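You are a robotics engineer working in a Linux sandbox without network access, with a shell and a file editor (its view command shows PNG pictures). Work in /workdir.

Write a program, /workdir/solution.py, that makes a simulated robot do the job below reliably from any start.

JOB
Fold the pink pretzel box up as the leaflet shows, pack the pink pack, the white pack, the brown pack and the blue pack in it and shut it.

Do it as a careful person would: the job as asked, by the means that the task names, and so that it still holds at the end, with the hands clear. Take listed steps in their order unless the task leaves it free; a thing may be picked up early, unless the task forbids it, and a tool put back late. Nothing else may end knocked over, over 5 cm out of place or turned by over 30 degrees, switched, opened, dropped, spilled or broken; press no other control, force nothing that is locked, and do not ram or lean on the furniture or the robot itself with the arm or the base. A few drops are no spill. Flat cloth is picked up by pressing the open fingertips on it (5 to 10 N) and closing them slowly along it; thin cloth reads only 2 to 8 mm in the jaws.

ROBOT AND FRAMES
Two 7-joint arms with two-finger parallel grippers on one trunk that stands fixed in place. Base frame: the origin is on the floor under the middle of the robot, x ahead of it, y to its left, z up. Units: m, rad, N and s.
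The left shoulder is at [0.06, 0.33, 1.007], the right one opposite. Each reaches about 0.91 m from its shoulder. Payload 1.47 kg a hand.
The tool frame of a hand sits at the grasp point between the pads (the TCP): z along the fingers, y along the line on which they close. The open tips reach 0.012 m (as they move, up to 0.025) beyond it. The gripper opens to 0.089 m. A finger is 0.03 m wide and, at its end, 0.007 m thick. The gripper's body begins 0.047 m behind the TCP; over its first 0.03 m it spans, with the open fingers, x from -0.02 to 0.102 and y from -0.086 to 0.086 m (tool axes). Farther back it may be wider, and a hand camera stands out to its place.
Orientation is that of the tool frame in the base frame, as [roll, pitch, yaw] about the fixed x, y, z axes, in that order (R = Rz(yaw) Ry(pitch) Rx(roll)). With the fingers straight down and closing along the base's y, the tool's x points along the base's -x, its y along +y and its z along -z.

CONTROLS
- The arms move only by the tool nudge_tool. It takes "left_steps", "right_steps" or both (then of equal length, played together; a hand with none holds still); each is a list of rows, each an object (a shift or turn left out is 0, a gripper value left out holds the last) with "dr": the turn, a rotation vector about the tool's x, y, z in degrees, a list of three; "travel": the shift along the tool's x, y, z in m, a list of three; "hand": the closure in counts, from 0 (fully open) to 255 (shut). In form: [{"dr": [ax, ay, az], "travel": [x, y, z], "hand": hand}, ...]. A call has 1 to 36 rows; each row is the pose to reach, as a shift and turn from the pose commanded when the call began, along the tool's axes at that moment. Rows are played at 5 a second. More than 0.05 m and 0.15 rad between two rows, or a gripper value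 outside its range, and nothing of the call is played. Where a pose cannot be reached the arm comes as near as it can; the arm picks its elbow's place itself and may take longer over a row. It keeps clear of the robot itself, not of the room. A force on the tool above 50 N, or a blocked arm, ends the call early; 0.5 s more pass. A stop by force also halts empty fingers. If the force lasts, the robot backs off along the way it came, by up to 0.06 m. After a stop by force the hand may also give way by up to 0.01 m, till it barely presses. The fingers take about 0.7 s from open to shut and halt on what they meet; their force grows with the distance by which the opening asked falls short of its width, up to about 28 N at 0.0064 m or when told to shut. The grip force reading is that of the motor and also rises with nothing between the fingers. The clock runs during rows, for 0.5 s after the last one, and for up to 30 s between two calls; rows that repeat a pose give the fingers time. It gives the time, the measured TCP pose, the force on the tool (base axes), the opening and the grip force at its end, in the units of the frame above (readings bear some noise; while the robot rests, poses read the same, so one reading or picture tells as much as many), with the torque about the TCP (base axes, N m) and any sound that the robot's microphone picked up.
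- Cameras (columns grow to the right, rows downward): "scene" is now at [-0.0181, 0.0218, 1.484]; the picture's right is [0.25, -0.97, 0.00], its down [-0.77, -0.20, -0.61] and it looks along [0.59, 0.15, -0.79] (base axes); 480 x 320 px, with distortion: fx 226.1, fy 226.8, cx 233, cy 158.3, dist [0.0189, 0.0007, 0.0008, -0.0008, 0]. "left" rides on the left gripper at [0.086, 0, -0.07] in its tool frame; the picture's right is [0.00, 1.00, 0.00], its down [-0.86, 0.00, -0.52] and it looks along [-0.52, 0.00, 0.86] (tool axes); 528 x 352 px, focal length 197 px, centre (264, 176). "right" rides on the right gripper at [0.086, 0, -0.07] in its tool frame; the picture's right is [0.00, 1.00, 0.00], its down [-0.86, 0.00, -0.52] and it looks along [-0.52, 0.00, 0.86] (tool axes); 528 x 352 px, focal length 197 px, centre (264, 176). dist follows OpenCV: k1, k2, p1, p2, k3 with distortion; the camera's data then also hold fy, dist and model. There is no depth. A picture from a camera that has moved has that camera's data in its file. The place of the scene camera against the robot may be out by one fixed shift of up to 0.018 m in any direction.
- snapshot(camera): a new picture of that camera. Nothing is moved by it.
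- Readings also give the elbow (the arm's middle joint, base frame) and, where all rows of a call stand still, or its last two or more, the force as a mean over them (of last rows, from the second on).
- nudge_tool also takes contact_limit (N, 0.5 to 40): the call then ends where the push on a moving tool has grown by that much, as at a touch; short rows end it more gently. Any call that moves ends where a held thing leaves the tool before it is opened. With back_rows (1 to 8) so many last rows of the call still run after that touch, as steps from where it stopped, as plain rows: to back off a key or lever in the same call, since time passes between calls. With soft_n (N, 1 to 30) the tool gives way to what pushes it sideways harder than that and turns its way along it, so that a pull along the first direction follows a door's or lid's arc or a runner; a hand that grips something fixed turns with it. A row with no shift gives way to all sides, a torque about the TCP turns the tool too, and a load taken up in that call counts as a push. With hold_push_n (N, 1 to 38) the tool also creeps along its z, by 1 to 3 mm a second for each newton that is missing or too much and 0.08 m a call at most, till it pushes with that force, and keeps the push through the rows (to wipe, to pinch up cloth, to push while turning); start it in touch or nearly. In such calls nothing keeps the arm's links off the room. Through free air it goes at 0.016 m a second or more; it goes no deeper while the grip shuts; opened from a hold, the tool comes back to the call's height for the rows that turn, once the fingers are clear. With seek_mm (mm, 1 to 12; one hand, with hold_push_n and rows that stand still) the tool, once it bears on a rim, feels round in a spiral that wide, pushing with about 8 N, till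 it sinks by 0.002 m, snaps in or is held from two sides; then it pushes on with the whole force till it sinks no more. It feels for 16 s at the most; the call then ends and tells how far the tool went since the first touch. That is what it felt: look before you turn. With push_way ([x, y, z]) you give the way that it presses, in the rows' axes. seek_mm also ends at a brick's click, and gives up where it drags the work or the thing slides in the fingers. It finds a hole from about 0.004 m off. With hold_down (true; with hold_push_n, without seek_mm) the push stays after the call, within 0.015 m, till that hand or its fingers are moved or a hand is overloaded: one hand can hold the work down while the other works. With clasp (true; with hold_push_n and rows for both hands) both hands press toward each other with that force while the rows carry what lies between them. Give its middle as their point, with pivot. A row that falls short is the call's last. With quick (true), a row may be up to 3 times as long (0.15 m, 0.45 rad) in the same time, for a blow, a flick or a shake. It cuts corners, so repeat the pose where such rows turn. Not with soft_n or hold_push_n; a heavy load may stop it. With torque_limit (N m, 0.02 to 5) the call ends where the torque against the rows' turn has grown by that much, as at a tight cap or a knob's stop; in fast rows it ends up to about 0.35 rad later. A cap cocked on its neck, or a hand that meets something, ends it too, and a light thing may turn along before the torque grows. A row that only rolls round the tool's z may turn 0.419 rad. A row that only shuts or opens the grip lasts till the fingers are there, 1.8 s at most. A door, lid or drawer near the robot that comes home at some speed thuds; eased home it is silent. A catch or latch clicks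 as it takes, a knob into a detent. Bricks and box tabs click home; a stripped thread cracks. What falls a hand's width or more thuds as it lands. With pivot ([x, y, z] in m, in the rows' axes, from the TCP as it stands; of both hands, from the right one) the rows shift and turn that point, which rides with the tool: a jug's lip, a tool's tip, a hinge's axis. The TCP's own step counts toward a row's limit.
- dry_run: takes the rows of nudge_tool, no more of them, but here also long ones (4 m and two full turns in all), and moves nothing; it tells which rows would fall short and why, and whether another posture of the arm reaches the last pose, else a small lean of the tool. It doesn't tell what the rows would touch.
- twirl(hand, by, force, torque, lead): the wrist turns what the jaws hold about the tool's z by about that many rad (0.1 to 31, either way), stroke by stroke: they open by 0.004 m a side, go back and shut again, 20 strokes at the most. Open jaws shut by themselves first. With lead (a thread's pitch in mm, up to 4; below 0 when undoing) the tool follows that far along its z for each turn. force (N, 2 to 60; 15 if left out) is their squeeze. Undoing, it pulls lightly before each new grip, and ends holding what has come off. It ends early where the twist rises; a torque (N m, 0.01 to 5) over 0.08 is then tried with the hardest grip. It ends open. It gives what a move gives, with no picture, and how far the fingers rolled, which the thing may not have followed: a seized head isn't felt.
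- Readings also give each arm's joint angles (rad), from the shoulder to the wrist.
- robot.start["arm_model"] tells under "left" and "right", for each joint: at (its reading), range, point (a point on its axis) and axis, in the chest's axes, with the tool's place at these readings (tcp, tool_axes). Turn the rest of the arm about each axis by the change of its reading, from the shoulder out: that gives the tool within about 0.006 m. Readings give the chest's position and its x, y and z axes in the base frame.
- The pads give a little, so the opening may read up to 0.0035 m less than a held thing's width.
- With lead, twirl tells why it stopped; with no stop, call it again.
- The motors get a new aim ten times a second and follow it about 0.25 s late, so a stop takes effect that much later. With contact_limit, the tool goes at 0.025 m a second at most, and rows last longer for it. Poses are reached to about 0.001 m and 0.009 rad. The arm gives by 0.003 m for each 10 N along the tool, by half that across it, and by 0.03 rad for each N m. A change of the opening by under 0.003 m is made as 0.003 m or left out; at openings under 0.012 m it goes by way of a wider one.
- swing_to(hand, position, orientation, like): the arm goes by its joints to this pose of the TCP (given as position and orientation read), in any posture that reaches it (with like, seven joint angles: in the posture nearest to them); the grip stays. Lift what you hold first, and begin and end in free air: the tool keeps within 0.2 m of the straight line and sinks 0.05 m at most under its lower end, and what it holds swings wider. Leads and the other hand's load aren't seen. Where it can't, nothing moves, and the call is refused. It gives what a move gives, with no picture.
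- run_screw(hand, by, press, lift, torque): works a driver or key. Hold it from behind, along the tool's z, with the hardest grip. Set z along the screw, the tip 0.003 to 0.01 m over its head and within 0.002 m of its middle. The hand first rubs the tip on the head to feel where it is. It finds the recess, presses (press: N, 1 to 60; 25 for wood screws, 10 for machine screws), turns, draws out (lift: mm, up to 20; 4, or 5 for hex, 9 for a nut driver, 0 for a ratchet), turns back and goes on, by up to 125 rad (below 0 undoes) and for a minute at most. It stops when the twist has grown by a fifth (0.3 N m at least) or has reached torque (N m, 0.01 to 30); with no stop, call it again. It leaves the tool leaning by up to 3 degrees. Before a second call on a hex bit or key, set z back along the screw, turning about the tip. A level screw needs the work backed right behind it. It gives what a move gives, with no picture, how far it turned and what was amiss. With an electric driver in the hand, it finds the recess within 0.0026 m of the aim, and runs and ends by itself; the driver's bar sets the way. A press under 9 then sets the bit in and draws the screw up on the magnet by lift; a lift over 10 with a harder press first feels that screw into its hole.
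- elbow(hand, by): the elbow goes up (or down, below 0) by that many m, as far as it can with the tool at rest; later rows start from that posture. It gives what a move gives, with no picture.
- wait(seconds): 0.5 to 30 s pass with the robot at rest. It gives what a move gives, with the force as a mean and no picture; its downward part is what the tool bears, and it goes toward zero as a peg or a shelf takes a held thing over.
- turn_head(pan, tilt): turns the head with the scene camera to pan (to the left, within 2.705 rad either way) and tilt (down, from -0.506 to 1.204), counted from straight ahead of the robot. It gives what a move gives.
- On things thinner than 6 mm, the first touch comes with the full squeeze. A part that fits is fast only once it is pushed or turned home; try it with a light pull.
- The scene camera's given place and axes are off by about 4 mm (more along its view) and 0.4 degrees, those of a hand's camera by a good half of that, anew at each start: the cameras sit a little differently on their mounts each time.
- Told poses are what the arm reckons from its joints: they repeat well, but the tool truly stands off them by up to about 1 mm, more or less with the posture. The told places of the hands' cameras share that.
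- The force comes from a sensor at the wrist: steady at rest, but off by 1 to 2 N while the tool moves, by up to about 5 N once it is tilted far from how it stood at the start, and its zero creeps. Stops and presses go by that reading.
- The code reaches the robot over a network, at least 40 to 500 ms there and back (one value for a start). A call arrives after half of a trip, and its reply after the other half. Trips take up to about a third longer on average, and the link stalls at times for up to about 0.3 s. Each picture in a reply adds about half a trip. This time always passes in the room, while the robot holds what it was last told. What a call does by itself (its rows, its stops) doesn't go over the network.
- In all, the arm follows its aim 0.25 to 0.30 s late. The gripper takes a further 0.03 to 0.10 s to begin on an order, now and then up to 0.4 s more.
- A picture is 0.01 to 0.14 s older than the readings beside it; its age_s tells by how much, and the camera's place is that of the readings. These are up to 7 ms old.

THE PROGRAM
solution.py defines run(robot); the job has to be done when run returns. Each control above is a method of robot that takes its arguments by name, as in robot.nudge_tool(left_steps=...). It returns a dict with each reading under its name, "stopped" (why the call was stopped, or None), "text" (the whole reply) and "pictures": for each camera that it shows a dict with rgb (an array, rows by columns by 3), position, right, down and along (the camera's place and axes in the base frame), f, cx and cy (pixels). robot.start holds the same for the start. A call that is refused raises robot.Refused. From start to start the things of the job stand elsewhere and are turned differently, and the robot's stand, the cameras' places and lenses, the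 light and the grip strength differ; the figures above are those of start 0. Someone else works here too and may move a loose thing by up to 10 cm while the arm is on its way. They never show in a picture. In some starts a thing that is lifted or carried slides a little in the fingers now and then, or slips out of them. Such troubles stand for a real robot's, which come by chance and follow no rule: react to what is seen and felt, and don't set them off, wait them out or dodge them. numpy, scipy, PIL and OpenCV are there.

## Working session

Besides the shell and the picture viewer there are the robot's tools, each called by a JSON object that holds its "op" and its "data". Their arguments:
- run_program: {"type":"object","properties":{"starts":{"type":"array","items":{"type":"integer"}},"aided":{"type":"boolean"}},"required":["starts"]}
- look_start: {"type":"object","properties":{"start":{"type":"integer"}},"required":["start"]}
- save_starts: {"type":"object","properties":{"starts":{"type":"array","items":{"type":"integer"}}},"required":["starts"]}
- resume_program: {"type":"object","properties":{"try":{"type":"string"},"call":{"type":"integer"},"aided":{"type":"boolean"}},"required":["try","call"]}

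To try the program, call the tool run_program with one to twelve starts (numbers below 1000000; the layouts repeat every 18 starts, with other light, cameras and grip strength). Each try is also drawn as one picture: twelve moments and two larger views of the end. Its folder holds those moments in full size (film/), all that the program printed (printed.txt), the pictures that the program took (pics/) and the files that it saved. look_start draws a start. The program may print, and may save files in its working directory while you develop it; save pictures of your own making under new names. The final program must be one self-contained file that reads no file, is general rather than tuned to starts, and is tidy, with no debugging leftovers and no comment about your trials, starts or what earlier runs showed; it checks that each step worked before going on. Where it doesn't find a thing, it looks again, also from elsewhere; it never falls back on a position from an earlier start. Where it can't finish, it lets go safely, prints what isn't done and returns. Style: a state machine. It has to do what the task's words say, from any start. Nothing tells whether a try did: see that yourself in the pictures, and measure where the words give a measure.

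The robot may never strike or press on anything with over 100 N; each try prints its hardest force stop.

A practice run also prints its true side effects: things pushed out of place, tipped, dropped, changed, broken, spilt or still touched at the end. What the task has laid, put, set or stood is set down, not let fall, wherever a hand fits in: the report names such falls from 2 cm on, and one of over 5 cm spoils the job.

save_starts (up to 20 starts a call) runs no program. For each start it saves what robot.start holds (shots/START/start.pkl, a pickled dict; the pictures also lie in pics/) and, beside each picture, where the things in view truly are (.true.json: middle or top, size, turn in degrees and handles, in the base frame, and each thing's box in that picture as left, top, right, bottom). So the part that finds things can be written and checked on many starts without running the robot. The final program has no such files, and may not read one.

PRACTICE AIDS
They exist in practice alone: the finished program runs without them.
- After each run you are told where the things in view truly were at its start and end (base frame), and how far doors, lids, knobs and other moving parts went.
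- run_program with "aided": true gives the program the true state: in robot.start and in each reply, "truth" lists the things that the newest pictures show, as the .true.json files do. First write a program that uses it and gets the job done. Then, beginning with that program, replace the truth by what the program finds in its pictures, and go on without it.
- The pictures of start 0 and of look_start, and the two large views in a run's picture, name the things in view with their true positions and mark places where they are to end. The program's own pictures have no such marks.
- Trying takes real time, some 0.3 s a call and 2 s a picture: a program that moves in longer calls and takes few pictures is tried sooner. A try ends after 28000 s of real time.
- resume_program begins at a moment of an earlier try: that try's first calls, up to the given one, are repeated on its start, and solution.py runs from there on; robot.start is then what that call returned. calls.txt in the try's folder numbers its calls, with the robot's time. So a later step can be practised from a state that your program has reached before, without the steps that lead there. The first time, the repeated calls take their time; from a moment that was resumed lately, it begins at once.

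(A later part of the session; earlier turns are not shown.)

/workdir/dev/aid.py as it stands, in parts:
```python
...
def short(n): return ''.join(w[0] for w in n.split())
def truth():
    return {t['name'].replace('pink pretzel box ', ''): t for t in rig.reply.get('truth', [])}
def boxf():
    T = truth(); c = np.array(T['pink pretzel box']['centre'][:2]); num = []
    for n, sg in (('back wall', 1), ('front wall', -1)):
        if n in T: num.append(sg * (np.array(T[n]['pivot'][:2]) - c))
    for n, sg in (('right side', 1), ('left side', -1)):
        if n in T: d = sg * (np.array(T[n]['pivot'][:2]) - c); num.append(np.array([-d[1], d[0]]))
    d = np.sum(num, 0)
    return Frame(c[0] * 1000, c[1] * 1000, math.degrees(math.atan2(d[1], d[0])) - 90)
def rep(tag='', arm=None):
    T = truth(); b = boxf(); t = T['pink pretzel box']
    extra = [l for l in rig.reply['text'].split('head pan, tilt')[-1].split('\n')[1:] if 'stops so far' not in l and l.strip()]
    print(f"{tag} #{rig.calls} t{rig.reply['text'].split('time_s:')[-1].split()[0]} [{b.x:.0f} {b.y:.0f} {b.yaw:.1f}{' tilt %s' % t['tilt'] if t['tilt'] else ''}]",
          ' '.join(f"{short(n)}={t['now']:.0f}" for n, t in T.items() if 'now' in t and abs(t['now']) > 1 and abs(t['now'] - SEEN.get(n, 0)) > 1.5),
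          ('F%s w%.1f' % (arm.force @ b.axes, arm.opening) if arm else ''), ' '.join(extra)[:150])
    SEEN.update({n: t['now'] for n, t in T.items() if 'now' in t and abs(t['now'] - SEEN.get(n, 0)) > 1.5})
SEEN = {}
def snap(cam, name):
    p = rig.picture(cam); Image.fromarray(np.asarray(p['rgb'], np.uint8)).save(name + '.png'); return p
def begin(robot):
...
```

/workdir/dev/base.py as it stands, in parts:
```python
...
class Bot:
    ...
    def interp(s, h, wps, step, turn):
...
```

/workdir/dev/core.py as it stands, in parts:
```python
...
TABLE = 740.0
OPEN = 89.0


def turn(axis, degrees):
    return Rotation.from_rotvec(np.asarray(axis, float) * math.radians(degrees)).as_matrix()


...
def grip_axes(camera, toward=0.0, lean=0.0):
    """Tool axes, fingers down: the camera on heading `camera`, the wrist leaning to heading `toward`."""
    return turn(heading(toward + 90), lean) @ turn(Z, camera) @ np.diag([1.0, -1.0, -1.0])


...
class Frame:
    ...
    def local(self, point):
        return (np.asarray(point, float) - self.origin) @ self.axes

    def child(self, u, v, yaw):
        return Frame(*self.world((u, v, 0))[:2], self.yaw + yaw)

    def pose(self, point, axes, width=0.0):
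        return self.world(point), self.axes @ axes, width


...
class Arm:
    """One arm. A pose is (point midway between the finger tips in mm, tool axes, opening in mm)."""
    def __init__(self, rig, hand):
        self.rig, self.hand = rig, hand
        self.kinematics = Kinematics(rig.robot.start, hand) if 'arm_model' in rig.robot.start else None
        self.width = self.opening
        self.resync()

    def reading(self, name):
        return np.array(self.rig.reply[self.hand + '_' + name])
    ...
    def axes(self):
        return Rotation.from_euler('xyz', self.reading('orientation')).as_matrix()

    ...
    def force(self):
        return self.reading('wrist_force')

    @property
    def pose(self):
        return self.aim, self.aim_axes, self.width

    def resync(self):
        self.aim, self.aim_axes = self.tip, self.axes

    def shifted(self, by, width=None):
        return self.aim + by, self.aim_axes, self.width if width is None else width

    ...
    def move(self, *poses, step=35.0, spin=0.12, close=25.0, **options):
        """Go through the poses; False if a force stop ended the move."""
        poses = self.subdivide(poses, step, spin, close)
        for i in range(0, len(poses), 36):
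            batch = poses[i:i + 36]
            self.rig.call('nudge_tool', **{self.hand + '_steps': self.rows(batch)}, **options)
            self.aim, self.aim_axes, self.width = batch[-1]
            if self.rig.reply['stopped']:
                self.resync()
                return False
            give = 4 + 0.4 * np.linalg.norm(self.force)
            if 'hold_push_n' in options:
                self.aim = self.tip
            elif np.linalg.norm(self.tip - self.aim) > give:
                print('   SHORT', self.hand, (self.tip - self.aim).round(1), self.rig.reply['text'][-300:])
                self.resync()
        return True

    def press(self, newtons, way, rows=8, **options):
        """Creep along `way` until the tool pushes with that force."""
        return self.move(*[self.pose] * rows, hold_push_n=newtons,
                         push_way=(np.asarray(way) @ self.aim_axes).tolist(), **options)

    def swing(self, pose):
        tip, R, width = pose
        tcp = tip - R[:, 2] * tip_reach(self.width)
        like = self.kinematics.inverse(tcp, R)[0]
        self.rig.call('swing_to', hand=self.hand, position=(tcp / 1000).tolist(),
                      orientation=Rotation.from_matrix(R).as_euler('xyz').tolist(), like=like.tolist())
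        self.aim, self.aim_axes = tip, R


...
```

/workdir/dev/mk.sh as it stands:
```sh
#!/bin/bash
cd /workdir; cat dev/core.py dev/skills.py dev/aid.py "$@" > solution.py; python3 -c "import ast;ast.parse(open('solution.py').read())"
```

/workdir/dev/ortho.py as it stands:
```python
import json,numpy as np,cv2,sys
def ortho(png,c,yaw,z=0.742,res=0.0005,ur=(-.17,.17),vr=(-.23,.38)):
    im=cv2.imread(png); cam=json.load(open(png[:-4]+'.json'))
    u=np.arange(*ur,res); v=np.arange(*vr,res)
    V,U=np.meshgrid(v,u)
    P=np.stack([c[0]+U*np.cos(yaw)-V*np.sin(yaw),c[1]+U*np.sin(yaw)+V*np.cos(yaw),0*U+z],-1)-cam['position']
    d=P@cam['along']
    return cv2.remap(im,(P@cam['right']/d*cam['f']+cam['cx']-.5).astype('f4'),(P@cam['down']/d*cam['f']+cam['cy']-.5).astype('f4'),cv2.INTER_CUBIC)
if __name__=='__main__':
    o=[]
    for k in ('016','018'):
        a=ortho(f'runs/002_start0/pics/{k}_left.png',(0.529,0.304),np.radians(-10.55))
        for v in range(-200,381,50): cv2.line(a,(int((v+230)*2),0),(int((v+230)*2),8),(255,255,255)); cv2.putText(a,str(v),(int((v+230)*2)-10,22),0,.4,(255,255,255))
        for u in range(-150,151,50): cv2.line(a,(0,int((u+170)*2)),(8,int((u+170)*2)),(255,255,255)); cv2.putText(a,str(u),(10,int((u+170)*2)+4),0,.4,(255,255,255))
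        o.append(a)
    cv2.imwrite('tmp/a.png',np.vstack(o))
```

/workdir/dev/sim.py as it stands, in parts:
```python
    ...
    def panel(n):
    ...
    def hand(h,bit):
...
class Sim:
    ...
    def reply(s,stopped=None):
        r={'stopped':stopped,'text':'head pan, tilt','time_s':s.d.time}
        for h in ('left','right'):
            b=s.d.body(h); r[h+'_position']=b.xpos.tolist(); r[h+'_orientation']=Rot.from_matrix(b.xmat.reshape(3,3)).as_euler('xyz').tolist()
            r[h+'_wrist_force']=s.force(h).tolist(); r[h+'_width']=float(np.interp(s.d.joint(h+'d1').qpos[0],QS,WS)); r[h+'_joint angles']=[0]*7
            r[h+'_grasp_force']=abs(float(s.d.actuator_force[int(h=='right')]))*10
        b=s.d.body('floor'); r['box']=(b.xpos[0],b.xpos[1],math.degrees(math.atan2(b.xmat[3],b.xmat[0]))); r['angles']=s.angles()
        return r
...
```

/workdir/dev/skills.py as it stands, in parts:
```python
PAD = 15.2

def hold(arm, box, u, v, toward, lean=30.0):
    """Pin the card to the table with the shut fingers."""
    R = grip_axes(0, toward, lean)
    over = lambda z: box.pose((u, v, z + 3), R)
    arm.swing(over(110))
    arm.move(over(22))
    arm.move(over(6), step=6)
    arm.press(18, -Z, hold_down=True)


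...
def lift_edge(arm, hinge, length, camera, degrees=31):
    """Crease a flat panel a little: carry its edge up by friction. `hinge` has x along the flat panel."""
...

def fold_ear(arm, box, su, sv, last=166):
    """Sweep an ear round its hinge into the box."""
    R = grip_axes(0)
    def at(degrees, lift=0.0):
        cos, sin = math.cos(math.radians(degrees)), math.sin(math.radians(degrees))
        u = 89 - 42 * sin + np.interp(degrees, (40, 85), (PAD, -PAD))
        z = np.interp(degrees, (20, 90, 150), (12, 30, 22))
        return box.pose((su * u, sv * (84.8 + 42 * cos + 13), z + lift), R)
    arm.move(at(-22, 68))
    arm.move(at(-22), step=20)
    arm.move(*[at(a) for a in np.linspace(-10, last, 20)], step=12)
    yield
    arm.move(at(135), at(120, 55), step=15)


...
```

```bash
cd /workdir && head -c 3000 runs/016_start7/calls.txt; ls runs/016_start7/film; cat runs/014_start7/printed.txt | tail -12
```

```text
1 0.0 s snapshot
2 2.0 s nudge_tool
3 4.1 s nudge_tool
4 7.6 s swing_to
5 10.8 s swing_to
6 12.0 s nudge_tool
7 13.4 s nudge_tool
8 15.6 s nudge_tool
9 19.6 s swing_to
10 20.6 s nudge_tool
11 22.2 s nudge_tool
12 24.3 s nudge_tool
13 26.9 s nudge_tool
14 29.3 s nudge_tool
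15 30.5 s nudge_tool
16 33.7 s swing_to
17 34.7 s nudge_tool
18 36.2 s nudge_tool
19 38.4 s nudge_tool
20 44.0 s nudge_tool
21 45.8 s nudge_tool
22 48.3 s swing_to
23 49.3 s nudge_tool
24 51.4 s nudge_tool
25 53.6 s nudge_tool
26 59.2 s nudge_tool
27 61.2 s nudge_tool
28 62.4 s nudge_tool
29 63.8 s nudge_tool
30 68.5 s nudge_tool
31 70.3 s nudge_tool
32 71.9 s nudge_tool
33 73.3 s nudge_tool
34 78.1 s nudge_tool
35 79.9 s nudge_tool
36 80.8 s nudge_tool
37 80.9 s snapshot
38 82.0 s nudge_tool
39 83.2 s nudge_tool
40 85.1 s swing_to
41 86.8 s swing_to
42 88.0 s nudge_tool
43 89.1 s nudge_tool
44 91.3 s nudge_tool
45 93.7 s nudge_tool
46 95.1 s nudge_tool
47 99.9 s nudge_tool
48 102.4 s nudge_tool
49 104.0 s nudge_tool
50 105.4 s nudge_tool
51 110.2 s nudge_tool
52 112.0 s nudge_tool
53 113.1 s nudge_tool
54 113.2 s snapshot
55 113.4 s snapshot
00_0s.png
01_8s.png
02_13s.png
03_27s.png
04_44s.png
05_49s.png
06_69s.png
07_78s.png
08_89s.png
09_102s.png
10_110s.png
11_113s.png
 0 -16 3
d[140.9 -0.1|-0.8 3.6|0.1] e[137.3 0.1|2.1 3.4|-0.1] [137.2 0.2|3.3 0.5|-0.1] [135.3 2.9|-0.5 0.3|-2.9] 
 0 -16 6
d[141.0 0.0|-0.3 2.1|-0.0] e[131.2 2.1|1.2 3.4|-2.1] [130.8 2.1|1.2 3.5|-2.1] [129.1 2.1|-0.4 1.1|-2.1] 
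 0 3 4
d[139.9 1.6|0.2 0.7|-1.6] e[136.6 1.5|3.5 1.3|-1.5] [136.6 2.0|3.6 0.5|-1.5] [136.7 4.3|3.1 0.3|-1.6] [135.9 9.0|3.9 -0.2|-1.5] [134.1 13.5|0.1 0.6|-13.5] 
 90 -32 6
d[141.0 0.0|-0.0 0.9|-0.0] e[138.1 1.6|5.8 1.0|-0.0] [138.1 2.2|5.8 0.6|-0.1] [137.7 4.4|5.0 0.0|0.1] [137.1 8.2|6.2 0.0|0.0] [136.5 12.4|5.4 -0.3|-0.2] 
 90 -32 3
d[141.4 -0.6|-0.7 3.5|0.6] e[138.9 -0.5|2.9 3.1|0.5] [138.4 0.4|4.0 0.7|0.5] [138.3 3.1|3.6 0.3|0.6] [137.9 6.5|3.3 -0.3|0.7] [137.0 10.6|3.6 -0.7|0.1] 
 90 -22 4
d[141.6 -0.2|0.4 2.4|0.2] e[138.2 -0.3|3.6 2.7|0.3] [137.8 0.5|4.3 0.3|0.3] [137.6 3.7|4.5 0.3|0.2] [137.3 7.2|3.7 -0.2|0.4] [136.0 11.0|4.0 -0.1|0.4] 
```

View /workdir/runs/016_start7/film.png

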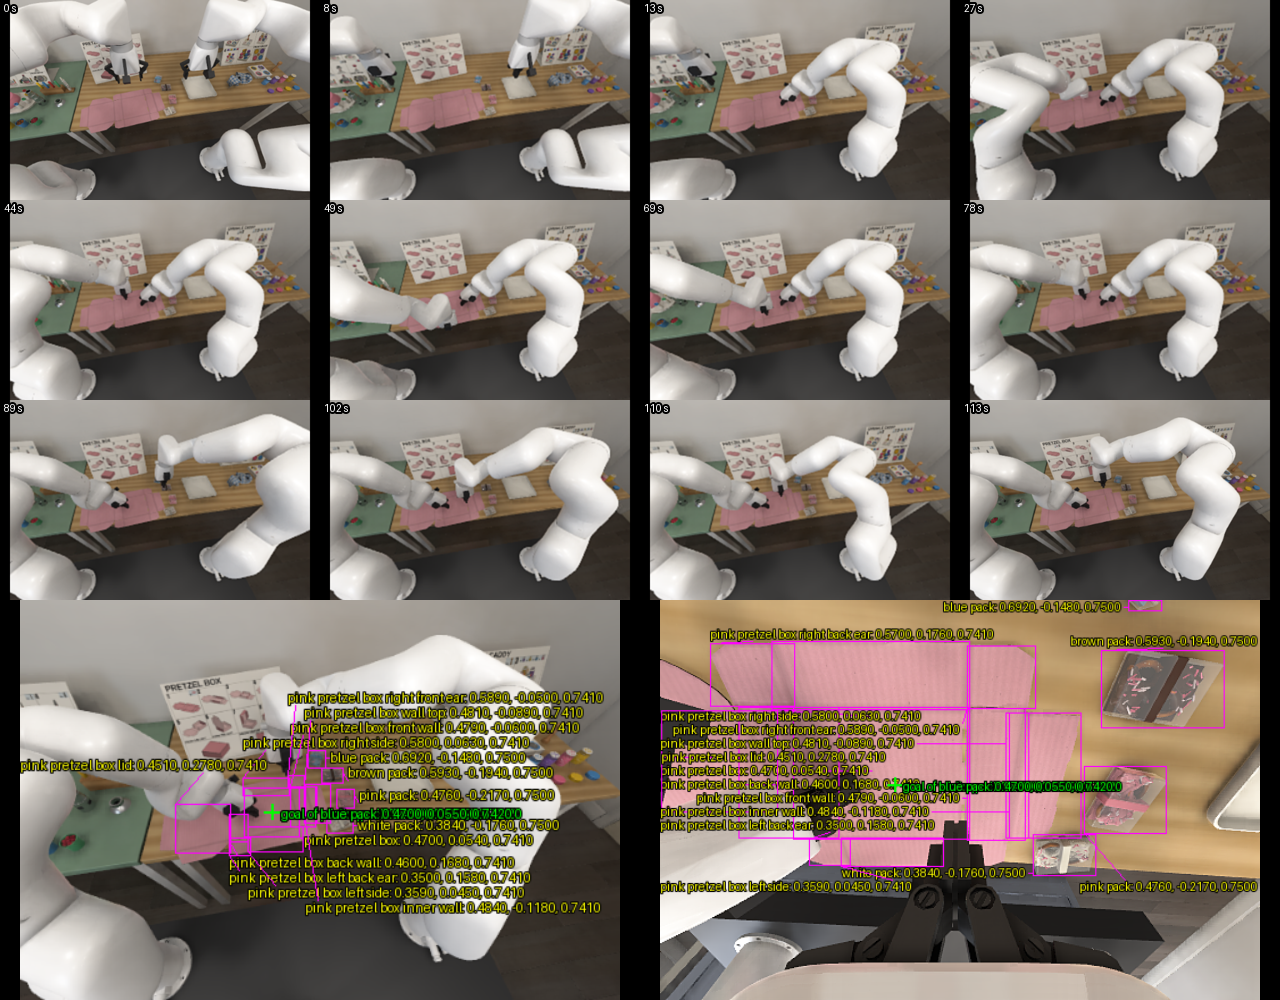

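```bash
cd /workdir && cat >> dev/aid.py <<'EOF'
def trace(frame):
    """print tip and force in that frame after each move"""
    move = getattr(Arm, 'plain', Arm.move); Arm.plain = move
    def traced(self, *a, **k):
        out = move(self, *a, **k)
        if frame: print('    ', self.hand[0], frame.local(self.tip), 'F', self.force @ frame.axes, rig.reply['stopped'] or '', ' '.join(f"{short(n)}={t['now']:.0f}" for n, t in truth().items() if 'now' in t and abs(t['now'] - SEEN.get(n, 0)) > 1))
        return out
    Arm.move = traced
EOF
cat > dev/t2.py <<'EOF'
def run(robot):
    rig,L,R=begin(robot)
    B=boxf(); rep('start')
    H=B.child(83.5,50,0); trace(H)
    print(lift_edge(L,H,54,90)); rep('lift')
    print(lift_edge(L,H,54,90)); rep('lift')
    print(rig.reply['text'][:1500])
EOF
dev/mk.sh dev/t2.py
python3 - <<'EOF'
import sys; sys.path.insert(0,'/workdir/dev')
import ortho,cv2,numpy as np,glob
f=sorted(glob.glob('/workdir/runs/016_start7/pics/*right.png'))[-1]
a=ortho.ortho(f,(0.47,0.0),0,z=0.74,res=0.001,ur=(-.2,.2),vr=(-.35,.3))
for u in range(-200,200,50): cv2.putText(a,str(470+u),(2,u+204),0,.4,(0,255,255)); cv2.line(a,(30,u+200),(40,u+200),(0,255,255))
cv2.imwrite('/workdir/tmp/a.png',a)
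EOF
```

```text
(no output)
```

{"op": "resume_program", "data": {"try": "016_start7", "call": 8, "aided": true}}

```text
start 7: the program ran to its end; ended at 44 s after 15 calls; force stops 0; side effects: wb box is still touched; picture: runs/017_start7/film.png
truly, at the start (base frame, m): pink pretzel box middle [0.465, 0.055, 0.741], turned 6.0 degrees; pink pack middle [0.476, -0.217, 0.75], turned -96.0 degrees; pink pretzel box inside top [0.465, 0.056, 0.742], turned 6.0 degrees; white pack middle [0.384, -0.176, 0.75], turned 12.0 degrees; brown pack middle [0.593, -0.194, 0.75], turned 177.0 degrees; blue pack middle [0.692, -0.148, 0.75], turned -115.0 degrees; pink pretzel box left side middle [0.355, 0.044, 0.741], turned to -0.0 degrees (shut 90.0, open 0.0); pink pretzel box left front ear middle [0.366, -0.069, 0.741], turned to 0.0 degrees (shut 90.0, open 0.0); pink pretzel box left back ear middle [0.344, 0.157, 0.741], turned to 0.0 degrees (shut 90.0, open 0.0); pink pretzel box front wall middle [0.476, -0.059, 0.741], turned to -0.0 degrees (shut 90.0, open 0.0); pink pretzel box back wall middle [0.454, 0.168, 0.741], turned to -0.0 degrees (shut 90.0, open 0.0); pink pretzel box wall top middle [0.479, -0.088, 0.741], turned to -0.0 degrees (shut 90.0, open 0.0); pink pretzel box inner wall middle [0.481, -0.117, 0.741], turned to -0.0 degrees (shut 90.0, open 0.0); pink pretzel box right side middle [0.575, 0.065, 0.741], turned to 0.0 degrees (shut 90.0, open 0.0); pink pretzel box right front ear middle [0.586, -0.048, 0.741], turned to -0.0 degrees (shut 90.0, open 0.0); pink pretzel box right back ear middle [0.564, 0.178, 0.741], turned to 0.0 degrees (shut 90.0, open 0.0)
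truly, at the end (base frame, m): pink pretzel box middle [0.466, 0.056, 0.741], turned 6.0 degrees; pink pack middle [0.476, -0.217, 0.75], turned -96.0 degrees; pink pretzel box inside top [0.466, 0.058, 0.742], turned 6.0 degrees; white pack middle [0.384, -0.176, 0.75], turned 12.0 degrees; brown pack middle [0.593, -0.194, 0.75], turned 177.0 degrees; blue pack middle [0.692, -0.148, 0.75], turned -115.0 degrees; pink pretzel box front wall middle [0.478, -0.057, 0.741], turned to 0.0 degrees (shut 90.0, open 0.0); pink pretzel box right side middle [0.576, 0.068, 0.744], turned to 6.7 degrees (shut 90.0, open 0.0); pink pretzel box right back ear middle [0.564, 0.181, 0.744], turned to 0.0 degrees (shut 90.0, open 0.0); pink pretzel box wall top middle [0.481, -0.086, 0.741], turned to -0.0 degrees (shut 90.0, open 0.0); pink pretzel box inner wall middle [0.484, -0.115, 0.741], turned to -0.0 degrees (shut 90.0, open 0.0); pink pretzel box right front ear middle [0.588, -0.046, 0.744], turned to 0.0 degrees (shut 90.0, open 0.0); pink pretzel box left front ear middle [0.368, -0.068, 0.741], turned to 0.0 degrees (shut 90.0, open 0.0); pink pretzel box left side middle [0.356, 0.045, 0.741], turned to 0.0 degrees (shut 90.0, open 0.0); pink pretzel box back wall middle [0.454, 0.17, 0.741], turned to 0.0 degrees (shut 90.0, open 0.0); pink pretzel box right lid wing middle [0.544, 0.294, 0.741], turned to 0.0 degrees (shut 90.0, open 0.0)
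truly, parts that move: pink pretzel box left side turns from 90 (shut) to 0 (open) degrees: -0 at the start, -0 to -0 on the way, 0 at the end; pink pretzel box left front ear turns from 90 (shut) to 0 (open) degrees: 0 at the start, 0 to 0 on the way, 0 at the end; pink pretzel box left back ear turns from 90 (shut) to 0 (open) degrees: 0 at the start, 0 to 0 on the way, 0 at the end; pink pretzel box front wall turns from 90 (shut) to 0 (open) degrees: -0 at the start, -0 to -0 on the way, 0 at the end; pink pretzel box back wall turns from 90 (shut) to 0 (open) degrees: -0 at the start, -0 to -0 on the way, 0 at the end; pink pretzel box wall top turns from 90 (shut) to 0 (open) degrees: -0 at the start, -0 to -0 on the way, -0 at the end; pink pretzel box inner wall turns from 90 (shut) to 0 (open) degrees: -0 at the start, -0 to -0 on the way, -0 at the end; pink pretzel box right side turns from 90 (shut) to 0 (open) degrees: 0 at the start, 0 to 6.7 on the way, 6.7 at the end
start #1 ttaken [466 56 5.7]   
     l [64.1 -0.6 24.4] F [-0.5 -0.3  0.8]  
     l [63.3 -0.1  6.3] F [ 0.1 -0.   0.8]  
     l [63.5  0.2  3.6] F [ 0.2 -0.2  0.5]  
     l [59.3 -0.2  4.2] F [ 3.  -1.2  0.7]  
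     l [48.4 -0.1 31.1] F [-0.4 -0.3  0.5]  
     l [71.3 -0.6 27.1] F [0.3 0.2 0.8]  
(np.float64(54.667354125812494), np.float64(-0.4279415312698497))
lift #8 t30.7 [466 56 5.5]   
     l [64.4 -0.3 25.6] F [0.  0.3 0.7]  
     l [63.6  0.2  6.4] F [0.  0.2 0.4]  
     l [63.7 -0.6  2.6] F [0.5 0.1 2.5]  
     l [61.2  0.3  2.6] F [ 3.3 -0.7  1.9]  
     l [51.3 -0.2 29.5] F [-0.2  0.   0.4]  rs=7
     l [73.6 -0.2 25.9] F [0.2 0.4 0.4]  rs=7
(np.float64(56.52879412271559), np.float64(-0.19900161742178196))
lift #15 t43.6 [466 56 5.9] rs=7  
time_s: 43.6
left_position: [0.6045, 0.1198, 0.7866]
left_orientation: [2.583, -0.003, 1.674]
left_wrist_force: [0.2, 0.4, 0.4]
left_wrist_torque: [-0.04, 0.04, -0.03]
left_width: 0.0
left_grasp_force: 17.6
left_joint angles: [0.932, 0.559, -0.585, 2.173, -0.511, 0.014, 2.676]
left_elbow: [0.1978, 0.1929, 1.232]
right_position: [0.4726, -0.0028, 0.7628]
right_orientation: [-2.522, -0.009, 0.1]
right_wrist_force: [-4.8, -3.5, 18.8]
right_still pressing with: 18
right_wrist_torque: [0.06, 0.15, 0.1]
right_width: 0.0
right_grasp_force: 17.7
right_joint angles: [0.471, 0.468, 0.072, 2.145, 1.183, 0.565, -0.613]
right_elbow: [0.218, -0.245, 1.245]
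left joints allow a turn about the tool's z of: [6.283, -1.745]
chest position: [-0.0002, 0.0, 1.007]
chest axes: [[1.0, 0.0, 0.0004], [0.0, 1.0, 0.0001], [-0.0004, -0.0001, 1.0]]
head pan, tilt: [-0.162, 0.937]
```

View /workdir/tmp/a.png

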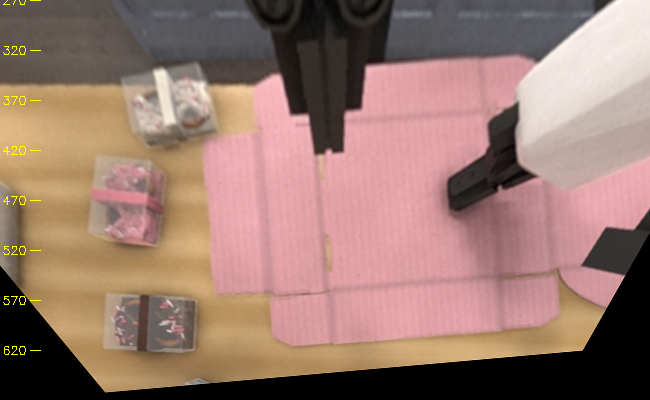

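```bash
cd /workdir && cat > dev/t2.py <<'EOF'
def run(robot):
    rig,L,R=begin(robot)
    rng=np.random.default_rng(1)
    first=True
    for name,cam,lean,width,down,push in (('y32',90,-32,0,4,6),('y20',90,-20,0,4,6),('y10',90,-10,0,4,6),('y2',90,-2,0,4,6),('pad',90,3,OPEN,4,6),('pad3',90,3,OPEN,3,4),('x0',0,-1,0,4,6)):
        print(name,end=': ')
        for rep_ in range(3):
            B=boxf(); H=B.child(83.5,50,0)
            Rr=grip_axes(cam,0,lean)
            corner=turn(Y,lean)@X*(-width/2 if width else (5.5 if cam else 15.2))
            at=lambda r,z: H.pose(np.array([r,0,z])+corner,Rr,width)
            now=lambda: H.local(L.tip)-corner
            F=lambda: (L.force-f0)@H.axes
            if first: L.swing(at(60,80)); first=False
            if rep_==0: L.move(L.shifted(Z*30)); L.move(at(60,45)); L.move(at(59,20))
            e=rng.uniform(-1.5,1.5)
            L.move(at(59+e,8),at(58+e,2.5),step=6); f0=L.force
            L.press(down+f0[2],-Z,rows=10); a=now(); fa=F()
            L.press(push+f0@H.axes[:,0],H.axes@-X,rows=10); b=now(); fb=F()
            L.move(*[at(b[0]+54*(math.cos(t)-1),b[2]+54*math.sin(t)) for t in np.radians((2,4,7,10,13))]); c=now(); fc=F()
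            print(f"[{a[2]:.1f} {fa[2]:.1f}|{b[0]:.1f} {b[2]:.1f} F{fb[0]:.1f} {fb[2]:.1f}|z{c[2]:.1f} F{fc[0]:.1f} A{truth()['right side']['now']:.0f}]",end=' ')
            L.move(L.shifted(H.axes@np.array([12,0,0])),step=6); L.resync()
        print()
    rep('end')
EOF
dev/mk.sh dev/t2.py
```

```text
(no output)
```

{"op": "resume_program", "data": {"try": "016_start7", "call": 8, "aided": true}}

```text
start 7: the program ran to its end; ended at 230 s after 128 calls; force stops 0; side effects: wb box is still touched; picture: runs/018_start7/film.png
truly, at the start (base frame, m): pink pretzel box middle [0.465, 0.055, 0.741], turned 6.0 degrees; pink pack middle [0.476, -0.217, 0.75], turned -96.0 degrees; pink pretzel box inside top [0.465, 0.056, 0.742], turned 6.0 degrees; white pack middle [0.384, -0.176, 0.75], turned 12.0 degrees; brown pack middle [0.593, -0.194, 0.75], turned 177.0 degrees; blue pack middle [0.692, -0.148, 0.75], turned -115.0 degrees; pink pretzel box left side middle [0.355, 0.044, 0.741], turned to -0.0 degrees (shut 90.0, open 0.0); pink pretzel box left front ear middle [0.366, -0.069, 0.741], turned to 0.0 degrees (shut 90.0, open 0.0); pink pretzel box left back ear middle [0.344, 0.157, 0.741], turned to 0.0 degrees (shut 90.0, open 0.0); pink pretzel box front wall middle [0.476, -0.059, 0.741], turned to -0.0 degrees (shut 90.0, open 0.0); pink pretzel box back wall middle [0.454, 0.168, 0.741], turned to -0.0 degrees (shut 90.0, open 0.0); pink pretzel box wall top middle [0.479, -0.088, 0.741], turned to -0.0 degrees (shut 90.0, open 0.0); pink pretzel box inner wall middle [0.481, -0.117, 0.741], turned to -0.0 degrees (shut 90.0, open 0.0); pink pretzel box right side middle [0.575, 0.065, 0.741], turned to 0.0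 degrees (shut 90.0, open 0.0); pink pretzel box right front ear middle [0.586, -0.048, 0.741], turned to -0.0 degrees (shut 90.0, open 0.0); pink pretzel box right back ear middle [0.564, 0.178, 0.741], turned to 0.0 degrees (shut 90.0, open 0.0)
truly, at the end (base frame, m): pink pretzel box middle [0.458, 0.057, 0.741], turned 12.0 degrees; pink pack middle [0.476, -0.217, 0.75], turned -96.0 degrees; pink pretzel box inside top [0.458, 0.058, 0.742], turned 12.0 degrees; white pack middle [0.384, -0.176, 0.75], turned 12.0 degrees; pink pretzel box front wall middle [0.483, -0.055, 0.741], turned to 0.0 degrees (shut 90.0, open 0.0); pink pretzel box right side middle [0.566, 0.08, 0.741], turned to -0.0 degrees (shut 90.0, open 0.0); pink pretzel box wall top middle [0.489, -0.084, 0.741], turned to -0.0 degrees (shut 90.0, open 0.0); pink pretzel box right back ear middle [0.541, 0.191, 0.741], turned to 0.0 degrees (shut 90.0, open 0.0); pink pretzel box inner wall middle [0.495, -0.112, 0.741], turned to -0.0 degrees (shut 90.0, open 0.0); pink pretzel box right front ear middle [0.591, -0.031, 0.741], turned to 0.0 degrees (shut 90.0, open 0.0); pink pretzel box left front ear middle [0.375, -0.078, 0.741], turned to 0.0 degrees (shut 90.0, open 0.0); pink pretzel box left side middle [0.35, 0.033, 0.741], turned to 0.0 degrees (shut 90.0, open 0.0); pink pretzel box back wall middle [0.434, 0.168, 0.741], turned to 0.0 degrees (shut 90.0, open 0.0); pink pretzel box right lid wing middle [0.508, 0.302, 0.741], turned to 0.0 degrees (shut 90.0, open 0.0); pink pretzel box left back ear middle [0.326, 0.144, 0.741], turned to 0.0 degrees (shut 90.0, open 0.0); pink pretzel box lid middle [0.41, 0.276, 0.741], turned to -0.0 degrees (shut 90.0, open 0.0)
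truly, parts that move: pink pretzel box left side turns from 90 (shut) to 0 (open) degrees: -0 at the start, -0 to -0 on the way, 0 at the end; pink pretzel box left front ear turns from 90 (shut) to 0 (open) degrees: 0 at the start, 0 to 0 on the way, 0 at the end; pink pretzel box left back ear turns from 90 (shut) to 0 (open) degrees: 0 at the start, 0 to 0 on the way, 0 at the end; pink pretzel box front wall turns from 90 (shut) to 0 (open) degrees: -0 at the start, -0 to -0 on the way, 0 at the end; pink pretzel box back wall turns from 90 (shut) to 0 (open) degrees: -0 at the start, -0 to -0 on the way, 0 at the end; pink pretzel box wall top turns from 90 (shut) to 0 (open) degrees: -0 at the start, -0 to -0 on the way, -0 at the end; pink pretzel box inner wall turns from 90 (shut) to 0 (open) degrees: -0 at the start, -0 to -0 on the way, -0 at the end; pink pretzel box right side turns from 90 (shut) to 0 (open) degrees: 0 at the start, 0 to 12.1 on the way, -0 at the end
 0.0], [-0.0004, 0.0, 1.0]]
head pan, tilt: [-0.162, 0.937]

pad: [-0.8 3.5|53.6 -0.2 F7.0 1.8|z9.2 F6.1 A10]    SHORT left [-5.4 -1.1 -3.2] angles: [0.469, 0.471, 0.073, 2.143, 1.183, 0.569, -0.614]
right_elbow: [0.218, -0.2448, 1.2439]
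left joints allow a turn about the tool's z of: [5.76, -1.571]
chest position: [-0.0002, 0.0, 1.007]
chest axes: [[1.0, 0.0, 0.0004], [0.0, 1.0, 0.0], [-0.0004, 0.0, 1.0]]
head pan, tilt: [-0.162, 0.937]
[-1.0 4.1|53.9 -0.3 F6.1 3.3|z9.5 F6.8 A10]    SHORT left [-5.8 -0.2 -4.4] ngles: [0.469, 0.469, 0.073, 2.143, 1.183, 0.569, -0.614]
right_elbow: [0.2181, -0.2451, 1.2441]
left joints allow a turn about the tool's z of: [5.76, -1.571]
chest position: [-0.0003, 0.0, 1.007]
chest axes: [[1.0, 0.0, 0.0004], [0.0, 1.0, 0.0], [-0.0004, 0.0, 1.0]]
head pan, tilt: [-0.162, 0.937]
[-0.7 3.5|53.0 -0.1 F5.9 2.5|z9.5 F5.9 A10]    SHORT left [-5.2 -0.5 -3.7] ngles: [0.469, 0.469, 0.073, 2.143, 1.183, 0.569, -0.614]
right_elbow: [0.2181, -0.2451, 1.2441]
left joints allow a turn about the tool's z of: [5.76, -1.571]
chest position: [-0.0003, 0.0, 1.007]
chest axes: [[1.0, 0.0, 0.0004], [0.0, 1.0, 0.0], [-0.0004, 0.0, 1.0]]
head pan, tilt: [-0.162, 0.937]

pad3: [-0.3 2.8|53.7 -0.1 F5.5 0.6|z10.8 F6.0 A12] [-0.2 3.0|53.3 -0.2 F3.5 2.1|z10.8 F4.7 A11] [-0.2 2.8|53.4 0.2 F3.4 2.2|z10.6 F4.8 A11] 
x0: [0.2 3.6|53.6 0.4 F6.2 1.7|z10.3 F6.2 A11]    SHORT left [-4.2 -1.3 -2.3] ngles: [0.469, 0.471, 0.075, 2.142, 1.183, 0.567, -0.616]
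right_elbow: [0.2181, -0.2449, 1.244]
left joints allow a turn about the tool's z of: [4.189, -3.142]
chest position: [-0.0003, 0.0, 1.007]
chest axes: [[1.0, 0.0, 0.0004], [0.0, 1.0, 0.0], [-0.0004, 0.0, 1.0]]
head pan, tilt: [-0.162, 0.937]
[-0.0 5.1|53.8 0.3 F5.8 1.9|z10.7 F7.4 A11]    SHORT left [-5.1 -1.2 -2.2] ngles: [0.469, 0.471, 0.075, 2.142, 1.183, 0.569, -0.614]
right_elbow: [0.2181, -0.2449, 1.244]
left joints allow a turn about the tool's z of: [4.189, -3.142]
chest position: [-0.0002, 0.0, 1.007]
chest axes: [[1.0, 0.0, 0.0004], [0.0, 1.0, 0.0], [-0.0004, 0.0, 1.0]]
head pan, tilt: [-0.162, 0.937]
[0.1 5.1|53.6 0.3 F5.0 2.5|z10.4 F5.8 A11]    SHORT left [-3.7 -0.6 -2.6] ngles: [0.469, 0.471, 0.075, 2.143, 1.183, 0.569, -0.614]
right_elbow: [0.2181, -0.2449, 1.244]
left joints allow a turn about the tool's z of: [4.189, -3.142]
chest position: [-0.0002, 0.0, 1.007]
chest axes: [[1.0, 0.0, 0.0004], [0.0, 1.0, 0.0], [-0.0004, 0.0, 1.0]]
head pan, tilt: [-0.162, 0.937]

end #128 t229.9 [458 57 12.4]
```

```bash
cd /workdir && grep -o '^[a-z]*[0-9]*: \[.*F.*A[0-9-]*\]\|^\[.*A[0-9-]*\]' runs/018_start7/printed.txt | head -14; sed -i "s/print('   SHORT', self.hand, (self.tip - self.aim).round(1), self.rig.reply\['text'\]\[-300:\])/print('  SHORT', self.hand, (self.tip - self.aim).round(1))/" dev/core.py
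```

```text
y32: [-0.6 3.6|55.8 -0.4 F5.5 1.7|z9.9 F6.5 A11]
[-0.5 3.6|55.5 -0.2 F4.9 1.8|z9.5 F6.2 A11]
[-0.3 3.8|56.2 -0.1 F6.5 1.4|z10.3 F5.9 A11]
y20: [-0.4 4.1|55.3 -0.1 F6.3 0.7|z9.9 F5.7 A11]
[-0.4 3.5|54.4 -0.4 F5.3 0.7|z10.8 F7.3 A12]
[-0.1 4.5|56.1 -0.1 F4.7 1.9|z10.4 F5.8 A11]
y10: [-0.3 5.1|55.1 -0.1 F5.9 1.2|z10.8 F6.1 A12]
[-0.0 5.2|54.6 0.1 F5.7 0.7|z11.2 F7.0 A12]
[-0.2 4.1|54.5 0.1 F5.9 0.9|z11.1 F6.1 A12]
y2: [-0.0 3.2|55.0 -0.0 F5.7 1.6|z10.8 F6.2 A11]
[0.3 3.5|54.5 0.1 F5.6 2.1|z10.8 F6.0 A12]
[0.2 5.1|54.5 0.1 F6.1 1.3|z11.0 F5.3 A12]
pad: [-0.8 3.5|53.6 -0.2 F7.0 1.8|z9.2 F6.1 A10]
[-1.0 4.1|53.9 -0.3 F6.1 3.3|z9.5 F6.8 A10]
```

```bash
cd /workdir
python3 - <<'EOF'
import re
p='/workdir/dev/core.py'; s=open(p).read()
s=s.replace('''        self.width = self.opening
        self.resync()

    def reading''','''        self.width, self.zero = self.opening, np.zeros(3)
        self.resync()

    def reading''')
s=s.replace('''        return self.reading('wrist_force')
''','''        return self.reading('wrist_force') - self.zero
''')
s=s.replace('''    def resync(self):''','''    def tare(self):
        self.zero = self.reading('wrist_force')

    def resync(self):''')
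s=s.replace('''        return self.move(*[self.pose] * rows, hold_push_n=newtons,
''','''        return self.move(*[self.pose] * rows, hold_push_n=max(1.0, newtons - self.zero @ way),
''')
s=s.replace('''            give = 4 + 0.4 * np.linalg.norm(self.force)
            if 'hold_push_n' in options:
                self.aim = self.tip
            elif np.linalg.norm(self.tip - self.aim) > give:
                print('  SHORT', self.hand, (self.tip - self.aim).round(1))
                self.resync()
''','''            if 'hold_push_n' in options:
                self.aim, self.strained = self.tip, True
            elif not self.strained and np.linalg.norm(self.tip - self.aim) > 4 + np.linalg.norm(self.force):
                print('  SHORT', self.hand, (self.tip - self.aim).round(1))
                self.resync()
''')
s=s.replace('''        self.aim, self.aim_axes = self.tip, self.axes
''','''        self.aim, self.aim_axes, self.strained = self.tip, self.axes, False
''')
s=s.replace('''        self.aim, self.aim_axes = tip, R
''','''        self.aim, self.aim_axes, self.strained = tip, R, False
''')
open(p,'w').write(s)
p='/workdir/dev/skills.py'; s=open(p).read()
a=s.index('def hold'); b=s.index('def fold_ear')
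s=s[:a]+'''def hold(arm, box, u, v, toward, lean=30.0, camera=0.0, newtons=28):
    """Pin the card to the table with the shut fingers."""
    R = grip_axes(camera, toward, lean)
    over = lambda z: box.pose((u, v, z + 3), R)
    arm.swing(over(110))
    arm.move(over(22))
    arm.tare()
    arm.move(over(5), step=6)
    for push in (newtons / 2, newtons):
        arm.press(push, -Z)
        arm.move(arm.shifted(arm.force * (0.7, 0.7, 0) * newtons / push))
    arm.press(newtons, -Z, rows=4, hold_down=True)


def let_go(arm):
    arm.move(arm.shifted(Z * 30), step=8)
    arm.resync()
    arm.move(arm.shifted(Z * 80))


def against_panel(length, degrees):
    """Where the upright finger's corner stands (out from the hinge, up) when it holds a panel at that angle."""
    cos, sin = math.cos(math.radians(degrees)), math.sin(math.radians(degrees))
    if degrees <= 90:
        return np.array([length * cos + 0.8 * sin, length * sin - np.interp(degrees, (0, 50, 90), (10, 10, 14))])
    return np.array([(length - 14) * cos + 0.8 * sin, (length - 14) * sin + 0.8 - 0.8 * cos])


def lift_edge(arm, hinge, length, camera, degrees=48, overhang=False):
    """Crease a flat panel a little: carry its edge up by friction. `hinge` has x along the flat panel."""
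    R = grip_axes(camera, 180, 1)
    at = lambda r, z: hinge.pose((r + PAD, 0, z), R)
    arm.move(at(length + 7, 18))
    arm.tare()
    if overhang:
        arm.move(at(length + 7, -4), at(length + 3, -4), step=6)
    else:
        arm.move(at(length + 5, 6), at(length + 4, 2), step=6)
        arm.press(4, -Z, rows=10)
    arm.press(5, hinge.axes @ -X, rows=10)
    r0, _, z0 = hinge.local(arm.tip) - X * PAD
    angles = np.radians(np.linspace(3, degrees, 11))
    sink = 2.5 if overhang else 0.0
    arm.move(*[at(r0 + length * (math.cos(a) - 1), z0 + (length - sink) * math.sin(a)) for a in angles])
    carried = arm.force @ hinge.axes @ (math.cos(angles[-1]), 0, math.sin(angles[-1]))
    arm.move(arm.shifted(hinge.axes @ np.array([14, 0, 4])), at(length + 14, 25), step=10)
    arm.resync()
    return r0, carried


def fold_panel(arm, hinge, length, camera, first, last):
    """Push a panel whose edge stands off the table over its hinge."""
    R = grip_axes(camera)
    at = lambda r, z: hinge.pose((r + PAD, 0, z), R)
    arm.move(at(length + 7, 18), at(length + 6, 5), step=8)
    arm.move(*[at(*against_panel(length, a)) for a in np.linspace(first, last, 22)])
    force = arm.force
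    arm.move(*[at(*against_panel(length, a)) for a in np.arange(last, 85, -15)], at(12, length + 20))
    return force


'''+s[b:]
open(p,'w').write(s)
EOF
cat > dev/t2.py <<'EOF'
def run(robot):
    rig,L,R=begin(robot)
    B=boxf(); rep('start')
    L.move(L.shifted(0*Z,0)); R.move(R.shifted(0*Z,0))
    L.swing((np.array([500,350,980.]),grip_axes(0),0))
    hold(R,B,0,-45,270,35); rep('hold',R)
    for su,cam in ((1,0),(-1,180)):
        B=boxf(); H=B.child(su*83.5,50,cam)
        L.swing(H.pose((80,0,80),grip_axes(cam)))
        print(np.array(lift_edge(L,H,54,cam,overhang=su<0))); rep('lift')
        print(fold_panel(L,H,54,cam,18,148)); rep('fold')
    B=boxf()
    for su in (-1,1):
        for _ in fold_ear(L,B,su,1): rep('in',L)
        rep('ear')
    L.move(L.shifted(Z*60))
    snap('left','a')
    let_go(R); R.swing(B.pose((0,-200,150),grip_axes(0)))
    B=boxf(); hold(L,B,0,45,90,30); rep('hold',L); B=boxf()
    for su in (-1,1):
        for _ in fold_ear(R,B,su,-1): rep('in',R)
        rep('ear')
    R.move(R.shifted(Z*60))
    snap('right','b'); snap('scene','c')
EOF
dev/mk.sh dev/t2.py
```

```text
(no output)
```

{"op": "run_program", "data": {"starts": [7], "aided": true}}

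```text
start 7: the program ran to its end; ended at 119 s after 63 calls; force stops 0; side effects: wb box is still touched; picture: runs/019_start7/film.png
truly, at the start (base frame, m): pink pretzel box middle [0.465, 0.055, 0.741], turned 6.0 degrees; pink pack middle [0.476, -0.217, 0.75], turned -96.0 degrees; pink pretzel box inside top [0.465, 0.056, 0.742], turned 6.0 degrees; white pack middle [0.384, -0.176, 0.75], turned 12.0 degrees; brown pack middle [0.593, -0.194, 0.75], turned 177.0 degrees; blue pack middle [0.692, -0.148, 0.75], turned -115.0 degrees; pink pretzel box left side middle [0.355, 0.044, 0.741], turned to -0.0 degrees (shut 90.0, open 0.0); pink pretzel box left front ear middle [0.366, -0.069, 0.741], turned to 0.0 degrees (shut 90.0, open 0.0); pink pretzel box left back ear middle [0.344, 0.157, 0.741], turned to 0.0 degrees (shut 90.0, open 0.0); pink pretzel box front wall middle [0.476, -0.059, 0.741], turned to -0.0 degrees (shut 90.0, open 0.0); pink pretzel box back wall middle [0.454, 0.168, 0.741], turned to -0.0 degrees (shut 90.0, open 0.0); pink pretzel box wall top middle [0.479, -0.088, 0.741], turned to -0.0 degrees (shut 90.0, open 0.0); pink pretzel box inner wall middle [0.481, -0.117, 0.741], turned to -0.0 degrees (shut 90.0, open 0.0); pink pretzel box right side middle [0.575, 0.065, 0.741], turned to 0.0 degrees (shut 90.0, open 0.0); pink pretzel box right front ear middle [0.586, -0.048, 0.741], turned to -0.0 degrees (shut 90.0, open 0.0); pink pretzel box right back ear middle [0.564, 0.178, 0.741], turned to 0.0 degrees (shut 90.0, open 0.0)
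truly, at the end (base frame, m): pink pretzel box middle [0.458, 0.052, 0.741], turned 5.0 degrees; pink pack middle [0.476, -0.217, 0.75], turned -96.0 degrees; pink pretzel box inside top [0.458, 0.053, 0.742], turned 5.0 degrees; white pack middle [0.378, -0.178, 0.75], turned 16.0 degrees; brown pack middle [0.593, -0.194, 0.75], turned 177.0 degrees; blue pack middle [0.692, -0.148, 0.75], turned -115.0 degrees; pink pretzel box back wall middle [0.447, 0.166, 0.741], turned to 0.1 degrees (shut 90.0, open 0.0); pink pretzel box left back ear middle [0.364, 0.133, 0.78], turned to 80.3 degrees (shut 90.0, open 0.0); pink pretzel box left side middle [0.354, 0.042, 0.758], turned to 40.0 degrees (shut 90.0, open 0.0); pink pretzel box right back ear middle [0.557, 0.175, 0.743], turned to 0.0 degrees (shut 90.0, open 0.0); pink pretzel box right side middle [0.568, 0.062, 0.743], turned to 3.9 degrees (shut 90.0, open 0.0); pink pretzel box lid middle [0.437, 0.276, 0.741], turned to -0.1 degrees (shut 90.0, open 0.0); pink pretzel box front wall middle [0.468, -0.062, 0.741], turned to 0.0 degrees (shut 90.0, open 0.0); pink pretzel box wall top middle [0.471, -0.091, 0.741], turned to 0.0 degrees (shut 90.0, open 0.0); pink pretzel box right front ear middle [0.578, -0.051, 0.743], turned to -0.0 degrees (shut 90.0, open 0.0); pink pretzel box inner wall middle [0.474, -0.12, 0.741], turned to 0.0 degrees (shut 90.0, open 0.0)
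truly, parts that move: pink pretzel box left side turns from 90 (shut) to 0 (open) degrees: -0 at the start, -0 to 144.5 on the way, 40 at the end; pink pretzel box left front ear turns from 90 (shut) to 0 (open) degrees: 0 at the start, -10.9 to 0 on the way, -1.8 at the end; pink pretzel box left back ear turns from 90 (shut) to 0 (open) degrees: 0 at the start, -10.8 to 159.5 on the way, 80.3 at the end; pink pretzel box front wall turns from 90 (shut) to 0 (open) degrees: -0 at the start, -0 to -0 on the way, 0 at the end; pink pretzel box back wall turns from 90 (shut) to 0 (open) degrees: -0 at the start, -0 to 0.1 on the way, 0.1 at the end; pink pretzel box wall top turns from 90 (shut) to 0 (open) degrees: -0 at the start, -0 to -0 on the way, 0 at the end; pink pretzel box inner wall turns from 90 (shut) to 0 (open) degrees: -0 at the start, -0 to -0 on the way, 0 at the end; pink pretzel box right side turns from 90 (shut) to 0 (open) degrees: 0 at the start, 0 to 3.9 on the way, 3.9 at the end
start #1 ttaken [465 55 5.6]   
hold #12 t20.1 [464 54 5.4]  F[-1.1  1.1 28.9] w0.0 
[53.8 -0.3]
lift #19 t34.3 [464 54 5.7] rs=4  
[0.  0.5 0.1]
fold #22 t42.5 [464 54 5.7]   
[53.8  4.9]
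lift #28 t53.9 [464 54 5.6] ls=19  
[-4.4  0.9  6.2]
fold #31 t62.2 [464 54 5.6] ls=74  
in #34 t69.6 [464 54 5.6] lbe=160 ls=62 F[ 0.6  0.6 -0.3] w0.0 
ear #35 t71.4 [464 54 5.6] lbe=81  
in #38 t79.3 [464 54 5.6]  F[-0.1  0.3 -0.1] w0.0 
ear #39 t81.0 [464 54 5.6]   
hold #52 t98.8 [458 52 5.2]  F[ 1.6 -1.4 27.2] w0.0 
in #55 t106.7 [458 52 5.4] ls=40 lfe=-2 F[ 0.1 -0.   0.1] w0.0 
ear #56 t108.5 [458 52 5.4]   
in #59 t116.3 [458 52 5.4]  F[ 0.   0.1 -0.1] w0.0 
ear #60 t118.1 [458 52 5.4]
```

```bash
cd /workdir && python3 - <<'EOF'
p='/workdir/dev/core.py'; s=open(p).read()
s=s.replace('''            if 'hold_push_n' in options:
                self.aim, self.strained = self.tip, True
            elif not self.strained and''','''            if not self.strained and''')
s=s.replace('''        return self.move(*[self.pose] * rows, hold_push_n=max(1.0, newtons - self.zero @ way),
                         push_way=(np.asarray(way) @ self.aim_axes).tolist(), **options)
''','''        self.strained = True
        done = self.move(*[self.pose] * rows, hold_push_n=max(1.0, newtons - self.zero @ way),
                         push_way=(way @ self.aim_axes).tolist(), **options)
        self.aim = self.aim + way * ((self.tip - self.aim - GIVE * self.force) @ way)
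        return done
''')
s=s.replace("OPEN = 89.0\n","OPEN = 89.0\nGIVE = 0.55\n")
open(p,'w').write(s)
EOF
cat > dev/t2.py <<'EOF'
def run(robot):
    rig,L,R=begin(robot)
    B=boxf(); rep('start'); H=B.child(-83.5,40,180); A=lambda n: truth()[n]['now']
    Rr=grip_axes(180); at=lambda r,z: H.pose((r-PAD,0,z),Rr)
    L.move(at(-10,90)); L.move(at(-5,25)); L.tare()
    for a in (70,66,60,52,42,30):
        t=math.radians(a); L.move(at(40*math.cos(t)-.8,40*math.sin(t)),step=5); b=A('left side'); f=L.force@H.axes
        L.move(at(-5,38)); print(f"back {b:.1f} F{f[0]:.1f},{f[2]:.1f} -> {A('left side'):.1f}")
    L.move(at(-5,100))
    for name,H,length,cam,lean,width in (('right back ear',B.child(110,84.8,90),58.7,0,-1,0),('right lid wing',B.child(80,240,0),45.5,90,-20,0),('right side',B.child(83.5,50,0),54,90,3,OPEN)):
        Rr=grip_axes(cam,0,lean)
        corner=turn(Y,lean)@X*(-width/2 if width else (5.5 if cam else 15.2))
        at=lambda r,z: H.pose(np.array([r,0,z])+corner,Rr,width)
        now=lambda: H.local(L.tip)-corner
        L.move(L.shifted(Z*40,width)); L.swing(at(length+8,70)); L.move(at(length+7,18)); L.tare()
        L.move(at(length+5,6),at(length+4,2),step=6); L.press(4,-Z,rows=10); L.press(5,H.axes@-X,rows=10)
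        p0=L.aim; print(name,now(),L.force@H.axes,end=' ')
        for t in np.radians((5,10,15,20,25,30,35,40,46,52)):
            L.move((p0+H.axes@np.array([length*(math.cos(t)-1),0,length*math.sin(t)]),L.aim_axes,width))
            r,_,z=now(); f=L.force@H.axes; a=math.radians(A(name))
            print(f"[{A(name):.0f}: {r*math.cos(a)+(z-.8)*math.sin(a):.1f} {-r*math.sin(a)+(z-.8)*math.cos(a):.1f} F{f[0]:.1f},{f[2]:.1f}]",end='')
            if np.linalg.norm(f)<1: break
        L.move(L.shifted(H.axes@np.array([15,0,5]))); L.resync(); print(' set',A(name))
    rep('end')
EOF
dev/mk.sh dev/t2.py
```

```text
(no output)
```

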